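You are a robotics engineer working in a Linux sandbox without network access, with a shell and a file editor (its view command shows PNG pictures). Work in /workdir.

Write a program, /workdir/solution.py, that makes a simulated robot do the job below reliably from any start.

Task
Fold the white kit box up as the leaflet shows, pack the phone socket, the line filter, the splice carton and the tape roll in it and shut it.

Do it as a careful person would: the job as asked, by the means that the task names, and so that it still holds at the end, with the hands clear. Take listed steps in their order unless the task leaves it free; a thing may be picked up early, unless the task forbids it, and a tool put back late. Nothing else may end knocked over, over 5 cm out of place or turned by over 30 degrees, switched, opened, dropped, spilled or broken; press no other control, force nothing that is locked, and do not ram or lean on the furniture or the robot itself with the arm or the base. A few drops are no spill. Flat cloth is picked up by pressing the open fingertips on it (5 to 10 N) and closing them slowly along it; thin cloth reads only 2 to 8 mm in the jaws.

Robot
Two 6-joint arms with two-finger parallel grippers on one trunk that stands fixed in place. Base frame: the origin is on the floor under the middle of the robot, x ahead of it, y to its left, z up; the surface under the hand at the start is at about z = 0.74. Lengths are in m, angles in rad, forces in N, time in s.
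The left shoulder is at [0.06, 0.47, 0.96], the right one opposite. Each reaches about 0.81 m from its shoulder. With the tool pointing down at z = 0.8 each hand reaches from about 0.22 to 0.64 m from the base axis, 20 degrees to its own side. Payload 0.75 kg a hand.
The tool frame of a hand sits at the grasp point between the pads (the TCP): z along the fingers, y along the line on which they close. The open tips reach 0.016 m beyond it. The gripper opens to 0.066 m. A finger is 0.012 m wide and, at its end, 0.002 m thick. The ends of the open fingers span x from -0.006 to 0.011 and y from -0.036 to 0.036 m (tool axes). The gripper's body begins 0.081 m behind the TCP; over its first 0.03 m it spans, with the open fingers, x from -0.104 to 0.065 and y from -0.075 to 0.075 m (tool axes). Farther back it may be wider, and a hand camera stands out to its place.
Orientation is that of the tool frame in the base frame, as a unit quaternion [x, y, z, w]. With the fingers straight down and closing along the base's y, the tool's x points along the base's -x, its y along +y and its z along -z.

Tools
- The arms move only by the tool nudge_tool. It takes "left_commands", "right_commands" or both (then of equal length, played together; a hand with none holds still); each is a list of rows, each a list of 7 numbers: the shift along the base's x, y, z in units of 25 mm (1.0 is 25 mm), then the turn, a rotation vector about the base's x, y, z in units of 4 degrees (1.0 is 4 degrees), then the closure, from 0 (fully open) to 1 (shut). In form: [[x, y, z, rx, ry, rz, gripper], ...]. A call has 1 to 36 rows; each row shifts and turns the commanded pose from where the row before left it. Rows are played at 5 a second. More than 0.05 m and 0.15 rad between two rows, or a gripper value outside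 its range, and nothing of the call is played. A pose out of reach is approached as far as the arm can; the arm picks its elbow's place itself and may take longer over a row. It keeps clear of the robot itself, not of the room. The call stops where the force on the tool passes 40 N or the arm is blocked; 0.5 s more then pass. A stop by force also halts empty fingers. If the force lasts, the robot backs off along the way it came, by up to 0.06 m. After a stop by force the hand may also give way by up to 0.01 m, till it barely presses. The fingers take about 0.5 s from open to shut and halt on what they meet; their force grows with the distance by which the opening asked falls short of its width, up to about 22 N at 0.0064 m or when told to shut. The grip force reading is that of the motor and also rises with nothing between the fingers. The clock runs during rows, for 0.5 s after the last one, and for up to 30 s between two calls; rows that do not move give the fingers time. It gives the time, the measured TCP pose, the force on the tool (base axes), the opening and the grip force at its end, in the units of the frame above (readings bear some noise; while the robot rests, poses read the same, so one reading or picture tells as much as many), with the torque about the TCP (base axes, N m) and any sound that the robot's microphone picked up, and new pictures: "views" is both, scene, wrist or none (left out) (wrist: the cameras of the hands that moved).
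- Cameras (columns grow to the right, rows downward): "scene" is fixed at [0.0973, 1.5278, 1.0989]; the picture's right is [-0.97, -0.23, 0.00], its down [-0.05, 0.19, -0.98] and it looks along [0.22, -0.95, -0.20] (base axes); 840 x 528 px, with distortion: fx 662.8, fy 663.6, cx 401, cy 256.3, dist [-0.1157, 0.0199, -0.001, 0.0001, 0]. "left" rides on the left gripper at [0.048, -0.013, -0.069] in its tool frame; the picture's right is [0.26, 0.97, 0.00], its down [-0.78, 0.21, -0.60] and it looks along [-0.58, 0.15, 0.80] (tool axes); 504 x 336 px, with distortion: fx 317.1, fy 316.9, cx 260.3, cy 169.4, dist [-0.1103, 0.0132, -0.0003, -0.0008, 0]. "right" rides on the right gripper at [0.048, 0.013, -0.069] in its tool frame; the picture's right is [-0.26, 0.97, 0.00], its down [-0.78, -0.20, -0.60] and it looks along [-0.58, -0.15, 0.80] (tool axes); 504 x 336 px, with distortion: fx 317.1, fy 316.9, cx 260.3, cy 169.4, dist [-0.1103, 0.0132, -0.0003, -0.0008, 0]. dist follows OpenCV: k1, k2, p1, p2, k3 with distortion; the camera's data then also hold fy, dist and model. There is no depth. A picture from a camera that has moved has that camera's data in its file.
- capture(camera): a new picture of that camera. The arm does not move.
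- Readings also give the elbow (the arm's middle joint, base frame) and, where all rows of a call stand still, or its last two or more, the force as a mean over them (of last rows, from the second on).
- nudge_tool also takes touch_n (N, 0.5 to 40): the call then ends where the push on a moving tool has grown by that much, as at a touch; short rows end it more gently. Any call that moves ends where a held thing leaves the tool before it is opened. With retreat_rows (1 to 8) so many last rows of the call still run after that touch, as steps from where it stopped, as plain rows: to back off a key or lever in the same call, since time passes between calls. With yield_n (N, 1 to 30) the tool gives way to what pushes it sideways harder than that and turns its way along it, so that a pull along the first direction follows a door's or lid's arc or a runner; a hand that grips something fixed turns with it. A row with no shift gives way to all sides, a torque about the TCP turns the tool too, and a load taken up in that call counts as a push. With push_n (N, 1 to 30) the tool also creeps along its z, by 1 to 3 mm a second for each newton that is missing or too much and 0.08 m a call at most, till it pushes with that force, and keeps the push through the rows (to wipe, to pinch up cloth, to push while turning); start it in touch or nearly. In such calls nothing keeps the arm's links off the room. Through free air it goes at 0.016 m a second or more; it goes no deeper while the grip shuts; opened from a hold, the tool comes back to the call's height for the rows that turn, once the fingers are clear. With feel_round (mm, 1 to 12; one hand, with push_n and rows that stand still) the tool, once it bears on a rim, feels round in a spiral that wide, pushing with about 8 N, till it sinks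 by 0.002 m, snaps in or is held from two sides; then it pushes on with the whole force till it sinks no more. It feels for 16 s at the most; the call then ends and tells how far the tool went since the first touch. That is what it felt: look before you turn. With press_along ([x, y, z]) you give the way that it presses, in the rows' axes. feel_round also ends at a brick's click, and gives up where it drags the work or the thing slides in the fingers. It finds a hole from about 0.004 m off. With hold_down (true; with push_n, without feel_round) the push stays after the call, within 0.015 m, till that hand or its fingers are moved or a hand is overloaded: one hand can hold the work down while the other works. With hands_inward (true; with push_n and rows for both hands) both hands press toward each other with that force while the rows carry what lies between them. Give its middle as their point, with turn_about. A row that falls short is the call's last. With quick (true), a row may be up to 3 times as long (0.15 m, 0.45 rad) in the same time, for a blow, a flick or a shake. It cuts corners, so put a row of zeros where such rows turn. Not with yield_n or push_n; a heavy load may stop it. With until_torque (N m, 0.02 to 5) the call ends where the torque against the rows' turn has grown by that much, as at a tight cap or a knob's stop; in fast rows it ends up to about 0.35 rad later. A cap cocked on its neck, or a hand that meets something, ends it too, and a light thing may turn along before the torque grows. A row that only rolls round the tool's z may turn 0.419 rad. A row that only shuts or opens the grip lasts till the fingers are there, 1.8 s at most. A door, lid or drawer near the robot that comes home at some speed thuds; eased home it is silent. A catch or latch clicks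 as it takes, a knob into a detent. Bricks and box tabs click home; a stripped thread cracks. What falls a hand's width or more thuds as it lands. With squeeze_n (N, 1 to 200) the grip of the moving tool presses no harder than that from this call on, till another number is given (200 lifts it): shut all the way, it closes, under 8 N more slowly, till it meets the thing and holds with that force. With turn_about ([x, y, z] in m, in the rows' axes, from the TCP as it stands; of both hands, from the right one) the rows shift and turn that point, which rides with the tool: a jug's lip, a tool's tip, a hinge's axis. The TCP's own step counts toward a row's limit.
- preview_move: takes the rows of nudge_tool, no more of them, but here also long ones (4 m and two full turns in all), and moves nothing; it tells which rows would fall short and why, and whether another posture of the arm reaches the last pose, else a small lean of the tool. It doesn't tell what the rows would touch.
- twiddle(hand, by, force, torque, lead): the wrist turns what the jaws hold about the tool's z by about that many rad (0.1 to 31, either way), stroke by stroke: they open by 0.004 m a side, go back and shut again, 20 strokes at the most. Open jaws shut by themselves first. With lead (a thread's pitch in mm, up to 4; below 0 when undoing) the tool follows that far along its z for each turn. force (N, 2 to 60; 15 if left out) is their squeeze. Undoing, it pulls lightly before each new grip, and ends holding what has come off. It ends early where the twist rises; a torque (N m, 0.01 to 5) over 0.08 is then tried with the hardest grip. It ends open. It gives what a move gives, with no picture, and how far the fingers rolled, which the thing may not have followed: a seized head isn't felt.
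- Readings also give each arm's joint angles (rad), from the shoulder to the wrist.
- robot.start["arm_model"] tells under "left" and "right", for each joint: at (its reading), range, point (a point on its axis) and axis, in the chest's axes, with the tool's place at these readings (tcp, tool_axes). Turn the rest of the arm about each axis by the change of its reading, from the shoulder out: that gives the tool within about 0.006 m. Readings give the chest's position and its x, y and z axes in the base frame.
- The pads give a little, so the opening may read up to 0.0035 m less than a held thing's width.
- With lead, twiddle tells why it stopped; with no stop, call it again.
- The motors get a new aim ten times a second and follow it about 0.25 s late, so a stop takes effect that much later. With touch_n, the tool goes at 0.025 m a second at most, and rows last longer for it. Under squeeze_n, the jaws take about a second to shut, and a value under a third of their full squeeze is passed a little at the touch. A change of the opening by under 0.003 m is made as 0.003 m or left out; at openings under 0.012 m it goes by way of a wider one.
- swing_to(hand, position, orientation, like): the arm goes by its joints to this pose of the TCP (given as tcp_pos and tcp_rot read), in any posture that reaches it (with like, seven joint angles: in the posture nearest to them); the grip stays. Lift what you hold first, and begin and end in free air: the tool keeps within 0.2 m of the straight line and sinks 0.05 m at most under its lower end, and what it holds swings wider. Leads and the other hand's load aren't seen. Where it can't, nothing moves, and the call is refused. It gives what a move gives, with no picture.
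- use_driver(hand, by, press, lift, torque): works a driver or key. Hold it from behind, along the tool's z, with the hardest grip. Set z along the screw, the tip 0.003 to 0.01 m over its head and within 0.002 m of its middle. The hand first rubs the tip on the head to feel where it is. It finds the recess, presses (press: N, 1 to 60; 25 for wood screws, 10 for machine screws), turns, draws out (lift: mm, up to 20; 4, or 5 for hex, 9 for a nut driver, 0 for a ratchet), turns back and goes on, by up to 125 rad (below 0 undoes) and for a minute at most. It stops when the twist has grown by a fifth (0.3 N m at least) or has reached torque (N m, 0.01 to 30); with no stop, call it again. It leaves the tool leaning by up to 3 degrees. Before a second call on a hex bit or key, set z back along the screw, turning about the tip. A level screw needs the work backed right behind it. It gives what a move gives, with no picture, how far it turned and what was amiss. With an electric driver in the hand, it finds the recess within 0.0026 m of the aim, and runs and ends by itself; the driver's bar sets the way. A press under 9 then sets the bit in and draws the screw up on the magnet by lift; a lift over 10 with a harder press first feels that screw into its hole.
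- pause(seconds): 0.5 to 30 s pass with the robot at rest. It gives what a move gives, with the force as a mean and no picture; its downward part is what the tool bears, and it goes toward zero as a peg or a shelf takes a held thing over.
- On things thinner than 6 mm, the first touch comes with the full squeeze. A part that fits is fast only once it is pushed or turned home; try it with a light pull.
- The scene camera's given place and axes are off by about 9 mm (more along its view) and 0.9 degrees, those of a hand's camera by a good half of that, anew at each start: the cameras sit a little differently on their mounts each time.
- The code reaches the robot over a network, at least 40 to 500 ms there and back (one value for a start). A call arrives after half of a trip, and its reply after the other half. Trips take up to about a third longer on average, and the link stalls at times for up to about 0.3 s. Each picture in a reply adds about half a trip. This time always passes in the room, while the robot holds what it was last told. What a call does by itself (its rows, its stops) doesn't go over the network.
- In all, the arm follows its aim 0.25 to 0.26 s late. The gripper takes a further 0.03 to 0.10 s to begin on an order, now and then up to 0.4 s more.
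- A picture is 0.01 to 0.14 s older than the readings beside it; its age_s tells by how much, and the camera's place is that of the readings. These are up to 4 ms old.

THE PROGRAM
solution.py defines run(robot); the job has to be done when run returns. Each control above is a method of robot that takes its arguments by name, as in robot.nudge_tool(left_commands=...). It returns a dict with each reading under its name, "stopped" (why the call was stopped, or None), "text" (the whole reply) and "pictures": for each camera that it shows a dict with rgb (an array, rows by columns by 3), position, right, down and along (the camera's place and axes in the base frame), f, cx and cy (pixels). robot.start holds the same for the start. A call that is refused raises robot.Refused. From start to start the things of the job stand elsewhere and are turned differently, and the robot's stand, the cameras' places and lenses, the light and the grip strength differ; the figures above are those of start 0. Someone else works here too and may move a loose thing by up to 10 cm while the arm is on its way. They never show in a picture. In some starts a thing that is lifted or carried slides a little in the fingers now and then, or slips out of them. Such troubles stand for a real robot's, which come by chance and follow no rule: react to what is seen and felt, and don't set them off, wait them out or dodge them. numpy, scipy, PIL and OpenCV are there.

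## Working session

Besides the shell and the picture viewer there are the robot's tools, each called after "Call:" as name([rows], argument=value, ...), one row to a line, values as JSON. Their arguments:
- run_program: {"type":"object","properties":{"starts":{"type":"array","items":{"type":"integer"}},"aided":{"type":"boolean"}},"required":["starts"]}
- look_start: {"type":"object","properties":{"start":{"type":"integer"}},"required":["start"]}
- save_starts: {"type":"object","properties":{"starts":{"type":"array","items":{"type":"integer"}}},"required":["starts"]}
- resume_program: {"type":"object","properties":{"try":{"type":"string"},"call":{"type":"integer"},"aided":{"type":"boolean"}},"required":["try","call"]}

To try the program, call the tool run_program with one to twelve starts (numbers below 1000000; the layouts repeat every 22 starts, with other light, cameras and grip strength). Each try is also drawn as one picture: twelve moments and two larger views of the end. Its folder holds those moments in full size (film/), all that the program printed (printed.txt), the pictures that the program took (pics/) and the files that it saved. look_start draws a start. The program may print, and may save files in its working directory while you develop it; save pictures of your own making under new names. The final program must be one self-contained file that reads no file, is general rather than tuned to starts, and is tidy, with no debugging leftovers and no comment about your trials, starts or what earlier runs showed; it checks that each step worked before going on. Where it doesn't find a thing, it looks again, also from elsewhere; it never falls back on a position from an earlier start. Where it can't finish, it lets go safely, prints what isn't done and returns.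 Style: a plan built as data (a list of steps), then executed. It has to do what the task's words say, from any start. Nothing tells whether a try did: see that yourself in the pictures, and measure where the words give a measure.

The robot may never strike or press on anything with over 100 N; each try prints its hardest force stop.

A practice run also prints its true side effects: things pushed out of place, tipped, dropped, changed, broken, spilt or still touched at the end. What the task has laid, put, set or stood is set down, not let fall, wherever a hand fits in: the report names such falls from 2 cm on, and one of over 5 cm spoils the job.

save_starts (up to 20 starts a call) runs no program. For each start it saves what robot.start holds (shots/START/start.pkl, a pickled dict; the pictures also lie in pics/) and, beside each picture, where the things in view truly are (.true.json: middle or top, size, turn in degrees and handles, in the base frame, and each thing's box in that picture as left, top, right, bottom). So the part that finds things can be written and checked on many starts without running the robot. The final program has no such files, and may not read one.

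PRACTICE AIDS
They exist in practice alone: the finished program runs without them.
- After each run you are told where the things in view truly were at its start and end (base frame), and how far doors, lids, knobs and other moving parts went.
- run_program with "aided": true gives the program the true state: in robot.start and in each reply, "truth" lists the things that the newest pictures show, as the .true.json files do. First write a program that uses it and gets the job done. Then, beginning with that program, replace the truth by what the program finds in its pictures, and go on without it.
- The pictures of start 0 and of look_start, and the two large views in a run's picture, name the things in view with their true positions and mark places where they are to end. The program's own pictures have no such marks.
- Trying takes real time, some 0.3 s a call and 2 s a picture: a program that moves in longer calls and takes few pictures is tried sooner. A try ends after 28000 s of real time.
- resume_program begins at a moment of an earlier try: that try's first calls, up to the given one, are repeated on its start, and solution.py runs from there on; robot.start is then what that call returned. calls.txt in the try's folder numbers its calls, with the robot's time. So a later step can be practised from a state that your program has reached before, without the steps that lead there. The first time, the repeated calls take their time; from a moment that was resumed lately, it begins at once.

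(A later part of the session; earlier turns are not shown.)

```bash
cd /workdir && cat src/a_motion.py
```

```text
"""Fold the white kit box, pack the four things in it and shut it.

Lengths are in mm and forces in N. Fold angles are in degrees, joint angles in rad.
"""
import re
from collections import namedtuple
from itertools import product

import cv2
import numpy as np
from scipy.optimize import least_squares
from scipy.spatial.transform import Rotation


class Trouble(Exception):
    """A step cannot go on as planned."""


# ---------------------------------------------------------------- geometry

EX, EY, EZ = np.eye(3)
inv, norm = np.linalg.inv, np.linalg.norm


def sind(a):
    return np.sin(np.radians(a))


def cosd(a):
    return np.cos(np.radians(a))


def unit(v):
    return np.asarray(v, float) / norm(v)


def expr(v):
    return cv2.Rodrigues(np.array(v, float))[0]


def logr(R):
    return Rotation.from_matrix(R).as_rotvec()


def turn(axis, degrees):
    return expr(np.asarray(axis) * np.radians(degrees))


def pose(p=(0, 0, 0), R=np.eye(3)):
    T = np.eye(4)
    T[:3, :3], T[:3, 3] = R, p
    return T


def twist(x):
    """The pose given by a shift and a rotation vector."""
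    return pose(x[:3], expr(x[3:]))


def carry(T, points):
    return np.asarray(points, float) @ T[:3, :3].T + T[:3, 3]


def heading(T):
    return np.degrees(np.arctan2(T[1, 0], T[0, 0]))


def tool_axes(fingers, closing):
    z = unit(fingers)
    y = unit(closing - z * (closing @ z))
    return np.array([np.cross(y, z), y, z]).T


# ---------------------------------------------------------------- the arms

SIDE = {"left": 1, "right": -1}
UPPER_ARM, FOREARM, HAND = np.array([59.55, 0, 300]), 300, 200
SHOULDER = np.array([60, 470, 960])
LIMITS = np.array([[-3.05, 3.05], [-1.815, 1.22], [.3, 3.1], [-3.05, 3.05], [-1.83, 2.19], [-3.05, 3.05]])
SAG = np.array([0, 2.9, 2.9, 8, 8, 0]) * 1e-6                # rad per N mm of the links' weight
FRICTION = np.array([4, 4.5, 6, 3, 3, 5]) * 1e-3             # rad by which a moving joint trails
GEAR_FRICTION = np.array([0, 1.15, .9, 0, 0, 0]) * 1e-6      # and more of that per N mm of load
COMPLIANCE = np.array([10.5, 3.8, 4.4, 13, 27, 50]) * 1e-6      # rad per N mm of load
TIP = np.array([3.2, 0, 15.3])                        # between the fingertips, tool axes
TIP_THICKNESS, TIP_WIDTH, OPEN = 2.16, 9.7, 66
RECESS = .1                                           # slope at which a finger's inner face recedes from its tip
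FULL_SQUEEZE = 200

# A waypoint: tool pose, opening, force on the work, number of rows. None keeps what was.
Via = namedtuple("Via", "pose width force rows", defaults=(None,) * 4)


def about_y(a):
    c, s = np.cos(a), np.sin(a)
    return np.array([[c, 0, s], [0, 1, 0], [-s, 0, c]])


def about_z(a):
    c, s = np.cos(a), np.sin(a)
    return np.array([[c, -s, 0], [s, c, 0], [0, 0, 1]])


class Arm:
    """One arm's kinematics, their calibration, and the offsets that make the soft joints track."""

    def __init__(self, name, reading):
        self.name, self.side = name, SIDE[name]
        self.shoulder = SHOULDER * [1, self.side, 1]
        self.offsets, self.base, self.tool = np.zeros(6), np.eye(4), np.eye(4)
        self.read(reading)
        self.resync()
        self.width = self.opening
        self.command = self.forward(self.q - self.sag(self.q))

    def links(self, q):
        s = self.side
        R0 = about_z(-s * q[0])
        R1 = R0 @ about_y(q[1])
        R2 = R1 @ about_y(q[2])
        R3 = R2 @ about_z(-s * q[3])
        R4 = R3 @ about_y(q[4])
        R5 = R4 @ about_z(-s * q[5])
        elbow = self.shoulder + R1 @ UPPER_ARM
        wrist = elbow + R2[:, 2] * FOREARM
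        points = np.array([self.shoulder, self.shoulder, elbow, wrist, wrist, wrist])
        axes = np.array([-s * EZ, R0[:, 1], R1[:, 1], -s * R2[:, 2], R3[:, 1], -s * R4[:, 2]])
        return pose(wrist + R5[:, 2] * HAND, R5), points, axes

    def forward(self, q):
        return self.links(q)[0]

    def inverse(self, T, near=None):
        s, upper = self.side, norm(UPPER_ARM)
        w = T[:3, 3] - T[:3, 2] * HAND - self.shoulder
        c = (w @ w - upper ** 2 - FOREARM ** 2) / (2 * upper * FOREARM)
        if abs(c) > 1:
            return None
        bend, crank = np.arccos(c), np.arctan2(UPPER_ARM[0], UPPER_ARM[2])
        q0 = -s * np.arctan2(w[1], w[0])
        q1 = np.arctan2(norm(w[:2]), w[2]) - np.arctan2(FOREARM * np.sin(bend), upper + FOREARM * c) - crank
        q2 = bend + crank
        M = (about_z(-s * q0) @ about_y(q1 + q2)).T @ T[:3, :3]
        a, b, g = np.arctan2(M[1, 2], M[0, 2]), np.arccos(np.clip(M[2, 2], -1, 1)), np.arctan2(M[2, 1], -M[2, 0])
        plain = np.array([q0, q1, q2, -s * a, b, -s * g])
        if near is None:
            return plain
        both = [plain, np.array([q0, q1, q2, -s * (a + np.pi), -b, -s * (g + np.pi)])]
        for q in both:
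            q[[3, 5]] += 2 * np.pi * np.round((near - q)[[3, 5]] / (2 * np.pi))
        return min(both, key=lambda q: np.abs(q - near).sum())

    def weight(self, q):
        T, points, axes = self.links(q)
        masses = [(.9, points[1:3].mean(0), 2), (.7, points[2:4].mean(0), 3), (.9, points[3] + T[:3, :3] @ [10, 0, 90], 6)]
        torque = np.zeros(6)
        for kg, at, joints in masses:
            torque[:joints] += (np.cross(axes, at - points) @ (-9.81 * kg * EZ))[:joints]
        return torque

    def sag(self, q):
        return SAG * self.weight(q)

    def read(self, reading):
        value = lambda key: np.array(reading[f"{self.name}_{key}"], float)
        self.reported = pose(value("tcp_pos") * 1000, Rotation.from_quat(value("tcp_rot")).as_matrix())
        coarse = np.delete(value("joint angles"), 2)
        fine = self.inverse(self.reported, coarse)
        self.q = fine if fine is not None and np.abs(fine - coarse).max() < .01 else coarse
        self.opening, self.squeeze, self.felt = float(value("opening")) * 1000, float(value("gripper_force")), value("force")

    def resync(self):
        """After a stop the commanded pose is only roughly known."""
        self.command, self.aim, self.adrift = self.forward(self.q), self.q.copy(), True
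        self.drift, self.bias, self.force = np.zeros(6), np.zeros(6), np.zeros(3)

    def true_pose(self, q=None):
        return self.base @ self.forward((self.q if q is None else q) + self.offsets) @ self.tool

    def joints_for(self, T, near=None):
        q = self.inverse(inv(self.base) @ T @ inv(self.tool), None if near is None else near + self.offsets)
        return None if q is None else q - self.offsets

    def solve(self, T, near=None):
        q = self.joints_for(T, near)
        if q is None or (q < LIMITS[:, 0] + .03).any() or (q > LIMITS[:, 1] - .03).any():
            raise Trouble(f"the {self.name} hand does not reach {np.round(T[:3, 3])}")
        return q

    def room(self, poses):
        """The smallest margin to a joint's limit or a straight wrist along these poses."""
        q, margin = None, 9
        for T in poses:
            q = self.joints_for(T, q)
            if q is None:
                return -9
            margin = min(margin, (q - LIMITS[:, 0]).min(), (LIMITS[:, 1] - q).min(), abs(q[4]) - .1)
        return margin

    def row(self, q, width, force, next_q):
        """One row of nudge_tool, led by the sag, the friction and the wanted force."""
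        T, points, axes = self.links(q)
        torque = np.cross(axes, carry(T, TIP) - points) @ force
        step, pressing = q - self.aim, np.sign(torque) * (np.abs(torque) > 1000)
        self.drift = np.clip(self.drift + step / np.where(pressing, .003, .001), -1, 1)
        yielding = (step * pressing < -1e-4) & ((next_q - q) * pressing < 1e-4)
        self.drift = np.where((pressing != 0) & ~yielding, pressing, self.drift)
        before, weight = self.command, self.weight(q)
        friction = (FRICTION + GEAR_FRICTION * np.abs(weight - torque)) * self.drift
        self.command = self.forward(q - SAG * weight + friction + self.bias + COMPLIANCE * torque)
        self.aim, self.width, self.force = q, width, force
        shift = (self.command - before)[:3, 3] / 25
        spin = np.degrees(logr(self.command[:3, :3] @ before[:3, :3].T)) / 4
        return [*map(float, shift), *map(float, spin), float(np.clip(1 - width / OPEN, 0, 1))]

    def path(self, vias, step=20, spin=.1):
        """Rows (joints, opening, force) that take the fingertips along straight lines."""
        q, width, force, rows = self.aim, self.width, self.force, []
        for via in vias:
            via = via if isinstance(via, Via) else Via(via)
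            A = self.true_pose(q)
            B = A if via.pose is None else via.pose
            width1 = width if via.width is None else via.width
            force1 = force if via.force is None else np.asarray(via.force, float)
            a, b, v = carry(A, TIP), carry(B, TIP), logr(B[:3, :3] @ A[:3, :3].T)
            n = via.rows or int(max(1, np.ceil(norm(b - a) / step), np.ceil(norm(v) / spin)))
            t = 0
            while t < 1 - 1e-6:
                dt = min(1 / n, 1 - t)
                while True:
                    R = expr(v * (t + dt)) @ A[:3, :3]
                    q1 = self.solve(pose(a + (b - a) * (t + dt) - R @ TIP, R), q)
                    if np.abs(q1 - q).max() < .18 or dt < .02 / n:
                        break
                    dt *= .7
                t, q = t + dt, q1
                rows.append((q, width + (width1 - width) * t, force + (force1 - force) * t))
            width, force = width1, force1
        return rows

    def joint_path(self, q, width=None, floor=None):
        """Rows that go to these joint angles through free air, the fingertips no lower than floor."""
        width = self.width if width is None else width
        start = self.aim
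        n = int(np.abs((q - start) * [1, 1, 1, .7, .7, .6]).max() / .07) + 1
        while True:
            qs = [start + (q - start) * k / n for k in range(n + 1)]
            if floor is not None:
                qs[1:-1] = [self.lifted(u, floor) for u in qs[1:-1]]
            Ts = [self.forward(u) for u in qs]
            if all(norm(logr(A[:3, :3] @ B[:3, :3].T)) < .115 and norm((A - B)[:3, 3]) < 32 for A, B in zip(Ts, Ts[1:])):
                return [(u, self.width + (width - self.width) * k / n, np.zeros(3)) for k, u in enumerate(qs) if k]
            n += 1

    def lifted(self, q, floor):
        T = self.true_pose(q)
        short = floor - carry(T, TIP)[2]
        up = self.joints_for(pose(EZ * short) @ T, q) if short > 0 else None
        return q if up is None or np.abs(up - q).max() > .5 else up


class Rig:
    """Plays paths on the robot and keeps the arms' readings."""

    def __init__(self, robot):
        self.robot, self.reply, self.clicks = robot, robot.start, 0
        self.arms = {name: Arm(name, robot.start) for name in SIDE}
        self.left, self.right = self.arms["left"], self.arms["right"]

    def note(self, reply):
        self.reply, self.clicks = reply, self.clicks + "".join(re.findall("heard:.*", reply["text"])).count("click")
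        for arm in self.arms.values():
            arm.read(reply)

    def play(self, paths, may_stop=False, **options):
        """Play rows for one arm or both. Returns whether they ran to their end."""
        n = max(map(len, paths.values())) + 2 * ("views" in options)
        paths = {arm: rows + rows[-1:] * (n + 1 - len(rows)) for arm, rows in paths.items()}
        i = 0
        while i < n:
            chunk = range(i, min(i + 36, n))
            rows = {f"{arm.name}_commands": [arm.row(*p[k], p[k + 1][0]) for k in chunk] for arm, p in paths.items()}
            extra = {key: value for key, value in options.items() if key != "views" or chunk.stop == n}
            if any(norm(r[:3]) > 1.95 or norm(r[3:6]) > 2.1 for hand in rows.values() for r in hand):
                extra["quick"] = True
            self.note(self.robot.nudge_tool(**rows, **extra))
            i, text = chunk.stop, self.reply["text"]
            if self.reply["stopped"] or "out of reach" in text:
                for arm in self.arms.values():
                    if arm not in paths and arm.force.any():
                        paths[arm] = [(arm.aim, arm.width, arm.force)] * (n + 1)
                    arm.resync()
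                slipped = re.search(r"stopped in row (\d+).*held thing left", text)
                if may_stop:
                    return False
                if not slipped:
                    raise Trouble(f"a move was stopped: {self.reply['stopped'] or 'out of reach'}")
                i = chunk.start + int(slipped[1])
        return True

    def move(self, arm, *vias, step=20, spin=.1, **options):
        return self.play({arm: arm.path(vias, step, spin)}, **options)

    def travel(self, arm, T, width=None, **options):
        """Go to a pose by the joints, no lower than its two ends."""
        if arm.adrift:
            self.swing(arm, arm.true_pose(), arm.q)
        floor = min(carry(T, TIP)[2], carry(arm.true_pose(arm.aim), TIP)[2])
        arm.bias = np.zeros(6)
        return self.play({arm: arm.joint_path(arm.solve(T), width, floor)}, **options)

    def swing(self, arm, T, near=None):
        """Go to a pose in the robot's own way; afterwards the commanded pose is known exactly."""
        q = arm.solve(T, near)
        C = arm.forward(q)
        self.note(self.robot.swing_to(hand=arm.name, position=list(C[:3, 3] / 1000), like=list(np.insert(q, 2, 0)),
                                      orientation=list(Rotation.from_matrix(C[:3, :3]).as_quat())))
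        arm.resync()
        arm.command, arm.adrift = C, False

    def settle(self, arm, within=1.0, tries=2):
        """Take out what is left of the fingertips' error at the end of a move."""
        for _ in range(tries):
            if norm(carry(arm.true_pose(), TIP) - carry(arm.true_pose(arm.aim), TIP)) < within:
                return
            error = arm.aim - arm.q
            large = np.abs(error) > .0012
            arm.bias += np.where(large & (np.sign(error) * arm.drift > .9), .9 * error, 0)
            arm.drift = np.where(large, np.sign(error), arm.drift)
            self.play({arm: [(arm.aim, arm.width, arm.force)] * 2})
```

```bash
cd /workdir && cat src/b_vision.py
```

```text
# ---------------------------------------------------------------- the box

# Box axes: origin in the middle of the floor's inner face, x to the right side, y to the lid.
CARD, CARD_TOP = 1.6, 741.6
Panel = namedtuple("Panel", "parent hinge outward outline")


def both_halves(half):
    half = np.array(half, float)
    return np.r_[half, half[::-1] * [-1, 1]]


def box_panels():
    panels = {
        "floor": Panel(None, None, None, both_halves([(91, -94.5), (91, 94.6)])),
        "front wall": Panel("floor", -94.5, -EY, both_halves([(91, -146.6), (91, -94.5)])),
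        "wall top": Panel("front wall", -146.6, -EY, both_halves([(88.5, -151.4), (91, -146.6)])),
        "inner wall": Panel("wall top", -151.4, -EY, both_halves(
            [(32.7, -202.1), (35, -204.1), (66.5, -204.1), (68.2, -202.1), (85.5, -202.1), (88.5, -151.4)])),
        "back wall": Panel("floor", 94.6, EY, both_halves([(91, 94.6), (91, 146.7)])),
        "lid": Panel("back wall", 146.7, EY, both_halves([(87.5, 146.7), (87.5, 328.7)])),
        "lid flap": Panel("lid", 328.7, EY, both_halves([(83.5, 328.7), (71.7, 373.4)])),
    }
    for side, s in (("right", 1), ("left", -1)):
        mirrored = lambda points: (np.array(points, float) * [s, 1])[::s]
        panels[f"{side} side"] = Panel("floor", 91 * s, EX * s, mirrored([(91, -92.1), (142.9, -92.1), (142.9, 92.1), (91, 92.1)]))
        panels[f"{side} front ear"] = Panel(f"{side} side", -92.1, -EY, mirrored(
            [(92.8, -92.1), (92.8, -152.5), (131.2, -152.5), (141.4, -132.6), (141.4, -92.1)]))
        panels[f"{side} back ear"] = Panel(f"{side} side", 92.1, EY, mirrored(
            [(92.8, 92.1), (141.5, 92.1), (141.5, 128.4), (131.5, 148.4), (92.8, 148.4)]))
        panels[f"{side} lid wing"] = Panel("lid", 87.5 * s, EX * s, mirrored(
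            [(87.5, 150.6), (100.3, 154.4), (113.2, 166.8), (123.2, 182.2), (132.6, 200.5), (132.6, 306.2), (87.5, 324.2)]))
    return panels


PANELS = box_panels()


def rim_samples(outline, spacing=4):
    """Points along a panel's edges, with the direction that leads off the panel."""
    points, outward = [], []
    for a, b in zip(outline, np.roll(outline, -1, 0)):
        length = norm(b - a)
        if length > 7:
            along, n = (b - a) / length, max(1, int((length - 4) / spacing))
            points += [[*(a + along * (2 + (k + .5) * (length - 4) / n)), 0] for k in range(n)]
            outward += [[along[1], -along[0], 0]] * n
    return np.reshape(points, (-1, 3)), np.reshape(outward, (-1, 3))


def is_cut(name, points):
    """Which of a panel's rim points lie on a cut edge rather than on a crease."""
    creases = [panel for other, panel in PANELS.items() if panel.parent and name in (other, panel.parent)]
    return np.all([np.abs(points @ np.abs(panel.outward) - panel.hinge) > .1 for panel in creases], 0)


def family(name):
    """A panel and all that hang on it."""
    return [name] + [member for child, panel in PANELS.items() if panel.parent == name for member in family(child)]


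def half_planes(outline):
    hull = cv2.convexHull(np.float32(outline))[:, 0].astype(float)
    normals = np.array([unit([dy, -dx]) for dx, dy in np.roll(hull, -1, 0) - hull])
    return normals.T, (normals * hull).sum(1)


RIMS = {name: rim_samples(panel.outline) for name, panel in PANELS.items()}
RIM_PANEL = np.concatenate([[name] * len(points) for name, (points, _) in RIMS.items()])
RIM_CUT = np.concatenate([is_cut(name, points) for name, (points, _) in RIMS.items()])
HULLS = {name: half_planes(panel.outline) for name, panel in PANELS.items()}


class Box:
    """Where the box lies and how far each panel is folded."""

    def __init__(self, x, y, yaw, angles=None):
        self.x, self.y, self.yaw = x, y, yaw
        self.angles = dict(angles or dict.fromkeys(PANELS, 0.))

    def but(self, dx=0, dy=0, dyaw=0, angles=()):
        return Box(self.x + dx, self.y + dy, self.yaw + dyaw, {**self.angles, **dict(angles)})

    @property
    def frame(self):
        return pose([self.x, self.y, CARD_TOP], about_z(np.radians(self.yaw)))

    def placements(self):
        """For each panel, the pose that takes points of the flat blank to the base frame."""
        placed = {"floor": self.frame}
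        for name, panel in list(PANELS.items())[1:]:
            placed[name] = placed[panel.parent]
            if self.angles[name]:
                pivot = np.abs(panel.outward) * panel.hinge - EZ * CARD / 2
                R = turn(np.cross(panel.outward, EZ), self.angles[name])
                placed[name] = placed[name] @ pose(pivot - R @ pivot, R)
        return placed

    def rim(self, eye, facing=None):
        """The edges of the faces that are turned to the eye: points, directions along them and off the panels."""
        points, along, outward, placed = [], [], [], self.placements()
        for (p, d), T, U in zip(RIMS.values(), placed.values(), (facing or placed).values()):
            points.append(carry(T, p - EZ * CARD * ((eye - U[:3, 3]) @ U[:3, 2] < 0)))
            along.append(d[:, [1, 0, 2]] * [-1, 1, 0] @ T[:3, :3].T)
            outward.append(d @ T[:3, :3].T)
        return np.concatenate(points), np.concatenate(along), np.concatenate(outward)

    def covers(self, eye, points, margin=1.2, before=np.inf):
        """Whether card lies on the lines of sight through these points, within this share of their distance."""
        covered = np.zeros(len(points), bool)
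        for (normals, limits), T in zip(HULLS.values(), self.placements().values()):
            e, p = (eye - T[:3, 3]) @ T[:3, :3], (points - T[:3, 3]) @ T[:3, :3]
            reach = e[2] / np.where(np.abs(e[2] - p[:, 2]) < 1e-6, 1e-6, e[2] - p[:, 2])
            hit = e[:2] + (p[:, :2] - e[:2]) * reach[:, None]
            covered |= (reach > 0) & (reach < before) & (hit @ normals - limits < margin).all(1)
        return covered


# ---------------------------------------------------------------- pictures

def square(size):
    return np.ones((size, size), np.uint8)


class Picture:
    """A hand camera's picture, the pose from which it was taken, and how card-like each pixel is."""

    def __init__(self, shot, arm):
        self.rgb, self.q = np.asarray(shot["rgb"]), arm.q.copy()
        self.focal, self.centre = np.array([shot["f"], shot.get("fy", shot["f"])]), np.array([shot["cx"], shot["cy"]])
        self.dist = np.array(shot.get("dist", np.zeros(5)), float)
        axes = Rotation.from_matrix(np.array([shot["right"], shot["down"], shot["along"]]).T).as_matrix()
        self.pose = pose(np.array(shot["position"]) * 1000, axes)
        self.mount = inv(arm.reported) @ self.pose
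        self.smooth = cv2.GaussianBlur(self.rgb.astype(np.float32), (0, 0), .7)
        red, _, blue = cv2.split(cv2.GaussianBlur(self.smooth, (0, 0), .8) + 1)
        self.level = np.percentile(red, 85)
        self.black = np.maximum(red, blue) < .36 * self.level
        self.dark = cv2.dilate(cv2.erode(np.uint8(self.black), square(5)), square(13))
        self.tint, self.blue = blue / red, np.ascontiguousarray(self.smooth[..., 2])
        self.thin_lines = np.clip(cv2.morphologyEx(self.blue, cv2.MORPH_BLACKHAT, square(7)) / (.14 * self.level), 0, 1)

    def judge(self, card_tint, bench_tint):
        self.card = np.clip((self.tint - bench_tint) / (card_tint - bench_tint) * 2 - .5, 0, 1).astype(np.float32)
        self.card[self.smooth.max(2) < 60] = 0
        self.paleness, self.bench_tint = np.float32(self.blue - bench_tint * self.smooth[..., 0]), bench_tint

    def project(self, points, T=None):
        T = self.pose if T is None else T
        c = (points - T[:3, 3]) @ T[:3, :3]
        xy = c[..., :2] / np.maximum(c[..., 2:], 1)
        x, y, k = xy[..., 0], xy[..., 1], self.dist
        r2 = np.minimum(x * x + y * y, 2.5)
        radial = 1 + k[0] * r2 + k[1] * r2 * r2
        bent = np.stack([x * radial + 2 * k[2] * x * y + k[3] * (r2 + 2 * x * x),
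                         y * radial + k[2] * (r2 + 2 * y * y) + 2 * k[3] * x * y], -1)
        return bent * self.focal + self.centre

    def shows(self, pixels, border=4):
        size = np.array(self.rgb.shape[1::-1])
        return ((pixels > border) & (pixels < size - 1 - border)).all(-1)


def sample(image, pixels, outside=None):
    flat = np.float32(np.clip(pixels, -1e4, 1e4)).reshape(len(pixels), -1, 2)
    border = dict(borderMode=cv2.BORDER_REPLICATE) if outside is None else dict(borderValue=outside)
    return cv2.remap(image, flat, None, cv2.INTER_LINEAR, **border).reshape(pixels.shape[:-1])


def find_edges(image, pixels, normals, reach, contrast):
    """The strongest fall in brightness along each normal: where it is, and whether there is one."""
    steps = np.arange(-reach - 1.5, reach + 1.6, .5)
    values = sample(image, pixels[:, None] + normals[:, None] * steps[:, None])
    fall = values[:, :-4] - values[:, 4:]
    i, each = np.clip(fall.argmax(1), 1, fall.shape[1] - 2), np.arange(len(fall))
    a, b, c = fall[each, i - 1], fall[each, i], fall[each, i + 1]
    offset = steps[i + 2] + .5 * np.clip(.5 * (a - c) / (a - 2 * b + c - 1e-6), -1, 1)
    return pixels + normals * offset[:, None], (b > contrast) & (b >= a) & (b >= c)


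def image_normals(picture, points, along, outward, T=None):
    pixels = picture.project(points, T)
    d = picture.project(points + along, T) - pixels
    normals = d[:, ::-1] * [1, -1] / (norm(d, axis=1, keepdims=True) + 1e-9)
    return pixels, normals * np.sign(((picture.project(points + outward, T) - pixels) * normals).sum(1))[:, None]


Edges = namedtuple("Edges", "index points pixels normals outline")


def box_edges(picture, box, T=None, cuts=False):
    """The rim points that stand against the background, and with cuts those whose dark cut edge shows on card."""
    eye = (picture.pose if T is None else T)[:3, 3]
    points, along, outward = box.rim(eye)
    sight = points - eye
    aside = np.cross(along, sight)
    aside *= (np.sign((aside * outward).sum(1)) / (norm(aside, axis=1) + 1e-9))[:, None]
    keep = outline = ~box.covers(eye, points + 3 * aside)
    if cuts:
        keep = outline | RIM_CUT & ((outward * sight).sum(1) < -.6 * norm(sight, axis=1)) & ~box.covers(eye, points, 0, .98)
    pixels, normals = image_normals(picture, points[keep], along[keep], outward[keep], T)
    return Edges(np.flatnonzero(keep), points[keep], pixels, normals, outline[keep])


def in_sight(picture, pixels):
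    return picture.shows(pixels) & (sample(picture.hidden, pixels) == 0)


def search_box(picture, box, shift, spin, stride, leave_out=()):
    """Slide and turn the box's outline over the picture; the best place and its score."""
    edges = box_edges(picture, box)
    chosen = np.flatnonzero(~np.isin(RIM_PANEL[edges.index], leave_out))[::3]
    points, normals = edges.points[chosen], edges.normals[chosen]
    pixel_stride = stride * picture.focal[0] / (picture.pose[2, 3] - CARD_TOP) * .8
    blurred = cv2.GaussianBlur(picture.card, (0, 0), pixel_stride / 2)
    grid = np.arange(-shift, shift + 1e-6, stride)
    shifts = np.array([(x, y, 0) for x in grid for y in grid])
    middle = box.frame[:3, 3] + box.frame[:3, 1] * 80
    best = (-np.inf, box)
    for angle in np.linspace(-spin, spin, 2 * int(spin * 2.2 / stride) + 1):
        R = turn(EZ, angle)
        turned = (points - middle) @ R.T + middle
        tilt = -angle if picture.pose[2, 2] < 0 else angle
        across = normals @ turn(EZ, tilt)[:2, :2].T * pixel_stride
        pixels = picture.project(turned + shifts[:, None])
        score = ((sample(blurred, pixels - across) - sample(blurred, pixels + across)) * in_sight(picture, pixels)).sum(1)
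        k = score.argmax()
        if score[k] > best[0]:
            origin = R @ (box.frame[:3, 3] - middle) + middle + shifts[k]
            best = (score[k], Box(*origin[:2], box.yaw + angle, box.angles))
    return best[1], best[0]


def match_edges(picture, image, pixels, normals, reach, contrast):
    found, good = find_edges(image, pixels, normals, reach, contrast)
    return found, good & picture.shows(pixels) & in_sight(picture, found)


def search_angles(picture, box, ranges, step):
    """The box with these panels at the angles that explain the picture best."""
    lines = cv2.dilate(picture.thin_lines, square(3))

    def score(candidate):
        e = box_edges(picture, candidate, cuts=True)
        fall = sample(picture.card, e.pixels - 3 * e.normals) - sample(picture.card, e.pixels + 3 * e.normals)
        return (np.where(e.outline, fall, sample(lines, e.pixels + e.normals)) - .4) @ in_sight(picture, e.pixels)
    grid = product(*[np.arange(low, high + 1, step) for low, high in ranges.values()])
    return max((box.but(angles=zip(ranges, angles)) for angles in grid), key=score)


def fit_box(picture, box, loose):
    """Refine the box's place and angles on its edges. Returns the box, the share of edges found and the largest spread."""
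    guess, eye = box, picture.pose[:3, 3]
    for reach in (6, 3.5, 2):
        edges, facing = box_edges(picture, box, cuts=True), box.placements()
        found, good = match_edges(picture, picture.blue, edges.pixels, edges.normals, reach, .07 * picture.level)
        if good.sum() < 30:
            return box, 0, np.inf
        index, found, normals = edges.index[good], found[good], edges.normals[good]
        names = [n for n in PANELS if n in loose or guess.angles[n] and np.isin(RIM_PANEL[index], family(n)).sum() > 5]
        weights = 1 / np.r_[20, 20, 7, [15 if n in loose else 1.5 for n in names]]
        varied = lambda x: guess.but(*x[:3], {n: guess.angles[n] + d for n, d in zip(names, x[3:])})
        errors = lambda x: ((picture.project(varied(x).rim(eye, facing)[0][index]) - found) * normals).sum(1)
        x = np.r_[box.x - guess.x, box.y - guess.y, box.yaw - guess.yaw, [box.angles[n] - guess.angles[n] for n in names]]
        e, J = errors(x), np.array([errors(x + d) - errors(x - d) for d in np.eye(len(x)) / 2]).T
        fit = least_squares(lambda d: np.r_[e + J @ d, (x + d) * weights], 0 * x, lambda d: np.r_[J, np.diag(weights)],
                            loss="cauchy", f_scale=reach / 4)
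        box = varied(x + fit.x)
    close = np.abs(fit.fun[:len(e)]) < 1
    spreads = np.sqrt(np.diag(inv(J[close].T @ J[close] + np.diag(weights ** 2))))
    scales = np.r_[1, 1, 3, [.3 * (n in loose) for n in names]]
    return box, close.sum() / in_sight(picture, edges.pixels).sum(), (spreads * scales).max()


def locate_box(picture, box, loose, slack):
    """The box as the picture shows it, within this slack of where it was, or None. loose gives panels' ranges of angles."""
    unsure = [member for name in loose for member in family(name)]
    if slack > 30:
        box, slack = search_box(picture, box, slack, slack / 3.5, 10, unsure)[0], 15
    box = search_box(picture, box, slack, slack / 4.5, 3, unsure)[0]
    if loose:
        box = search_angles(picture, box, loose, 3 + 1.5 * len(loose))
    box, share, spread = fit_box(picture, box, loose)
    return box if share > .55 and spread < 2 else None


def doubt(picture, T, box, loose):
    """How uncertain the box's place and these panels' angles would be in a picture from this pose."""
    edges = box_edges(picture, box, T, cuts=True)
    seen = in_sight(picture, edges.pixels)
    index, facing = edges.index[seen], box.placements()
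    variations = [box.but(1), box.but(0, 1), box.but(0, 0, .35)] + [box.but(angles={n: box.angles[n] + 2}) for n in loose]
    J = np.array([((picture.project(b.rim(T[:3, 3], facing)[0][index], T) - edges.pixels[seen]) * edges.normals[seen]).sum(1)
                  for b in variations]).T
    fixed = edges.outline[seen] & ~np.isin(RIM_PANEL[index], [member for name in loose for member in family(name)])
    return sum(np.sqrt(np.trace(inv(K.T @ K + np.eye(K.shape[1]) / 100))) for K in (J, J[fixed, :3]))


# ---------------------------------------------------------------- the things to pack

BENCH = CARD_TOP - CARD
SIZES = {"phone socket": (55, 55, 24), "line filter": (60, 40, 22), "splice carton": (70, 45, 25), "tape roll": (54, 54, 19)}
GRID = np.stack([*np.mgrid[230:770:3, -420:930:3], np.zeros((180, 450))], -1)    # the bench, seen from above


class Item:
    """One of the things to pack, lying flat."""

    def __init__(self, name, x, y, yaw):
        self.name, self.x, self.y, self.yaw = name, x, y, yaw
        self.length, self.width, self.height = SIZES[name]
        self.round = name == "tape roll"

    @property
    def frame(self):
        return pose([self.x, self.y, BENCH], about_z(np.radians(self.yaw)))

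    def rim(self):
        """Points round its foot and the directions that lead off it, in its own axes."""
        if self.round:
            outward = np.array([[cosd(a), sind(a), 0] for a in range(0, 360, 9)])
            return outward * self.width / 2, outward
        return rim_samples(np.array([[1, -1], [1, 1], [-1, 1], [-1, -1]]) * [self.length, self.width] / 2, 5)

    def top(self):
        return carry(self.frame, self.rim()[0] + EZ * self.height)


def colour_of(picture, name):
    """How much each pixel looks like this thing, from 0 to about 1."""
    red, green, blue = cv2.split(picture.smooth + 1)
    if name == "phone socket":
        return np.float32(blue / picture.level * 3)
    likeness = {"tape roll": (red / green - 1.65) / .6,
                "splice carton": (.8 - blue / red / picture.bench_tint) / .25 * (green > .62 * red),
                "line filter": (.6 - red / picture.level) / .25}[name]
    return np.float32(np.clip(likeness, 0, 1) * (red > 25 if name != "line filter" else 1))


def likely_places(picture, name, colour, count=4):
    """The bench points over which the picture has a spot of this thing's colour and size; for the socket, its jack."""
    pixels = picture.project(GRID + EZ * (BENCH + SIZES[name][2]))
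    seen = np.float32(picture.shows(pixels) & (sample(picture.fingers, pixels) == 0))
    blurred = lambda image, size: cv2.GaussianBlur(sample(image, pixels) * seen, (0, 0), size / 3)
    if name == "phone socket":
        spots = blurred(np.float32(picture.black), 4) * np.clip(blurred(picture.card * ~picture.black, 13) - .45, 0, 1) * 3
    else:
        spots = blurred(colour, 17) - blurred(colour, 40)
    peaks = np.argwhere((spots == cv2.dilate(spots, square(13))) & (spots > .04))
    return [GRID[tuple(peak)] for peak in sorted(peaks, key=lambda peak: -spots[tuple(peak)])[:count]]


def search_item(picture, colour, item, shift, spin, steps):
    """Slide and turn a thing's outline over the picture; the best place and the mean contrast along its outline."""
    grid = np.linspace(-shift, shift, steps)
    shifts = np.array([(x, y, 0) for x in grid for y in grid])[:, None]
    rim, off_rim = item.rim()
    best, across = (-np.inf, item), max(1.8, shift / steps * 2)
    for yaw in [item.yaw] if item.round else item.yaw + np.linspace(-spin, spin, 2 * steps + 1):
        T = Item(item.name, item.x, item.y, yaw).frame
        points, outward = carry(T, rim), off_rim @ T[:3, :3].T
        side_shows = (((picture.pose[:3, 3] - points) * outward).sum(1) > 0) & (item.name != "phone socket")
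        points[~side_shows, 2] += item.height
        inner, outer = (picture.project(points + shifts + outward * s) for s in (-across, across))
        seen = picture.shows(outer) & (sample(picture.fingers, outer) == 0)
        score = (np.tanh(1.5 * (sample(colour, inner) - sample(colour, outer))) * seen).mean(1)
        k = score.argmax()
        if score[k] > best[0]:
            best = (score[k], Item(item.name, item.x + shifts[k, 0, 0], item.y + shifts[k, 0, 1], yaw))
    return best[1], best[0]


def find_item(picture, name):
    """The thing as the picture shows it, or None, and how clearly."""
    colour, found = colour_of(picture, name), [(None, 0)]
    for x, y, _ in likely_places(picture, name, colour):
        item = search_item(picture, colour, Item(name, x, y, 0), 7 if name == "phone socket" else 21, 90, 13)[0]
        found.append(search_item(picture, colour, item, 3, 6, 7))
    return max(found, key=lambda pair: pair[1])


def bare_bench(picture):
    """Where on the grid the picture shows nothing but the bench."""
    pixels = picture.project(GRID + EZ * BENCH)
    return in_sight(picture, pixels) & (np.abs(sample(picture.tint, pixels) / picture.bench_tint - 1) < .15)


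# ---------------------------------------------------------------- calibration

# Three edges of a finger (tool axes, y from its inner face), each with a point beside it on the finger.
FINGER_EDGES = np.array([[(8.11, 2.16, 15.26), (16.07, 19.76, -25)], [(8.11, 0, 15.26), (-1.64, 0, 15.26)],
                         [(-1.64, 0, 15.26), (-16.43, 4.04, -25)]])
# Spreads of the joint offsets and of the errors of the camera's mount, the arm's base and the tool.
SPREADS = np.r_[.015, .015, .015, .06, .04, .05, [5] * 3, [.007] * 3, [8] * 3, [.012] * 3, .4, .4, .8, [.001] * 3]


def finger_samples():
    points, along, outward = [], [], []
    for s in (1, -1):
        for (a, b), ts in zip(FINGER_EDGES, (np.linspace(.08, 1, 10), np.linspace(.15, .85, 6), np.linspace(.08, 1, 10))):
            for t in ts:
                p = a + (b - a) * t
                points.append((p + EY * OPEN / 2) * [1, s, 1])
                along.append(unit(b - a) * [1, s, 1])
                outward.append(unit(p - [0, 3, -5]) * [1, s, 1])
    return np.array(points), np.array(along), np.array(outward)


class Camera:
    """A hand's camera. Its pictures of the flat blank and of the fingers calibrate it and its arm."""

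    def __init__(self, rig, arm):
        self.rig, self.arm = rig, arm
        self.values, self.views, self.fingers = np.zeros(24), [], None
        self.mount = Picture(rig.robot.start["pictures"][arm.name], arm).mount
        self.tints, self.hidden = None, None

    def pose_at(self, q, values=None):
        offsets, mount, base, tool = (self.values if values is None else values).reshape(4, 6)
        return twist(base) @ self.arm.forward(q + offsets) @ twist(tool) @ twist(mount) @ self.mount

    def take(self):
        """The picture of the last move, or a new one."""
        name = self.arm.name
        shot = self.rig.reply.get("pictures", {}).pop(name, None) or self.rig.robot.capture(camera=name)["pictures"][name]
        picture = Picture(shot, self.arm)
        picture.pose = self.pose_at(picture.q)
        picture.fingers = picture.dark if self.hidden is None else self.hidden
        picture.hidden = picture.dark | picture.fingers
        picture.judge(*(self.tints or self.guess_tints(picture)))
        return picture

    @staticmethod
    def guess_tints(picture):
        tints = picture.tint[picture.smooth[..., 0] >= np.percentile(picture.smooth[..., 0], 40)]
        card, bench = np.percentile(tints, [97, 25])
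        return (card, bench) if card > 1.25 * bench else (1.6 * bench, bench)

    def aim(self, target, distance, R):
        """The tool pose with these axes from which the camera sees the target in its middle."""
        T = pose(R=R) @ self.mount
        return pose(np.asarray(target) - T[:3, 2] * distance - T[:3, 3], R)

    def add_view(self, picture, box, slack):
        """Fit the camera's pose to the flat blank's outline. Returns whether it fits."""
        T = box.frame @ inv(search_box(picture, box, slack, slack / 6, max(3, slack / 10))[0].frame) @ picture.pose
        for reach in (16, 12, 8, 5, 3, 2):
            _, points, pixels, normals, _ = box_edges(picture, box, T)
            found, good = match_edges(picture, picture.blue if reach < 8 else picture.paleness, pixels, normals, reach, 14)
            if good.sum() < 60:
                return False
            errors = lambda x: ((picture.project(points[good], T @ twist(x)) - found[good]) * normals[good]).sum(1)
            fit = least_squares(lambda x: np.r_[errors(x), x[:3] / 50, x[3:] * 5], np.zeros(6),
                                loss="cauchy", f_scale=reach / 4, x_scale=[1] * 3 + [.003] * 3)
            T = T @ twist(fit.x)
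        expected = in_sight(picture, pixels).sum()
        if (np.abs(fit.fun[:-6]) < .7).sum() < max(50, .65 * expected):
            return False
        weight = np.linalg.cholesky(fit.jac.T @ fit.jac).T
        self.views.append((picture, inv(box.frame) @ T, weight))
        inner, outer = (np.median(sample(picture.tint, pixels[good] + s * normals[good])) for s in (-6, 6))
        self.tints = (inner, outer) if self.tints is None else tuple(.7 * np.array(self.tints) + .3 * np.array([inner, outer]))
        return True

    def find_fingers(self):
        """Against the brightest background of all views, find the fingers' edges and mask them."""
        picture = self.views[0][0]
        red = np.sort([view[0].smooth[..., 0] for view in self.views], 0)[-2]
        self.hidden = cv2.dilate((red < .55 * np.median(red)).astype(np.uint8), square(9))
        points, along, outward = finger_samples()
        x = np.zeros(6)
        for reach in (30, 15, 6, 3, 2):
            pixels, normals = image_normals(picture, points, along, outward, twist(x) @ self.mount)
            found, good = find_edges(-red, pixels, normals, reach, 25)
            good &= picture.shows(found)

            def errors(x, p=points[good], f=found[good], n=normals[good]):
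                return ((picture.project(p, twist(x) @ self.mount) - f) * n).sum(1)
            x = least_squares(lambda x: np.r_[errors(x), x / SPREADS[6:12] / 4], x, loss="soft_l1",
                              f_scale=reach / 4, x_scale=SPREADS[6:12]).x
        self.fingers = errors

    def adjust(self, box, free_box):
        """Find the errors that explain all views, and with free_box the blank's place too."""
        def errors(x):
            frame = box.but(*x[24:] * free_box).frame
            parts = [x[:24] / SPREADS, x[24:] / 200]
            for picture, seen, weight in self.views:
                D = inv(frame @ seen) @ self.pose_at(picture.q, x[:24])
                parts.append(weight @ np.r_[D[:3, 3], cv2.Rodrigues(D[:3, :3])[0].ravel()] * 1.2)
            if self.fingers:
                parts.append(self.fingers(x[6:12]) * 3)
            return np.concatenate(parts)
        fit = least_squares(errors, np.r_[self.values, 0, 0, 0], x_scale=np.r_[SPREADS, 10, 10, 1], loss="soft_l1", f_scale=3)
        self.adopt(fit.x[:24])
        self.misfits = norm(fit.fun[27:27 + 6 * len(self.views)].reshape(-1, 6), axis=1)
        box = box.but(*fit.x[24:] * free_box)
        if len(self.views) > 5 and self.misfits.max() > max(12, 4 * np.median(self.misfits)):
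            del self.views[self.misfits.argmax()]
            return self.adjust(box, free_box)
        return box

    def adopt(self, values):
        self.values = np.array(values)
        offsets, _, base, tool = self.values.reshape(4, 6)
        self.arm.offsets, self.arm.base, self.arm.tool = offsets, twist(base), twist(tool)

    def plan_views(self, box, count):
        """Poses over the blank that tell most about the errors, in a short order."""
        rng, arm, options = np.random.default_rng(1), self.arm, []
        for _ in range(6000):
            R = turn(EX, rng.uniform(-40, 40)) @ turn(EY, rng.uniform(-35, 35)) @ turn(EZ, rng.uniform(-140, 140)) @ DOWN
            target = carry(box.frame, [rng.uniform(-50, 50), rng.uniform(-150, 270), 0])
            T = self.aim(target, rng.uniform(230, 400), R)
            x, _, z = T[:3, 3]
            body = T[:3, 3] - 130 * R[:, 2]
            if (R @ self.mount[:3, 2])[2] < -.72 and 270 < x < 490 and 270 < body[0] < 490 and z > 840 and arm.room([T]) > .25:
                q = arm.joints_for(T)
                if abs(q[3]) < 1.3 and abs(q[5]) < 2.6 and len(options) < 120:
                    options.append(q)
        gains = []
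        for q in options:
            C = inv(self.pose_at(q))
            moved = [C @ self.pose_at(q, self.values + d) for d in np.diag(SPREADS) * .01]
            J = np.array([np.r_[D[:3, 3] / .5, logr(D[:3, :3]) / .0015] for D in moved]).T * 100
            gains.append(J.T @ J)
        known, chosen = np.eye(24), []
        while len(chosen) < min(count, len(options)):
            k = max(set(range(len(options))) - set(chosen), key=lambda k: np.linalg.slogdet(known + gains[k])[1])
            known = known + gains[k]
            chosen.append(k)
        return sorted((options[k] for k in chosen), key=lambda q: q[5] * np.sign(-arm.q[5] + 1e-9))


DOWN = np.diag([-1., 1, -1])
```

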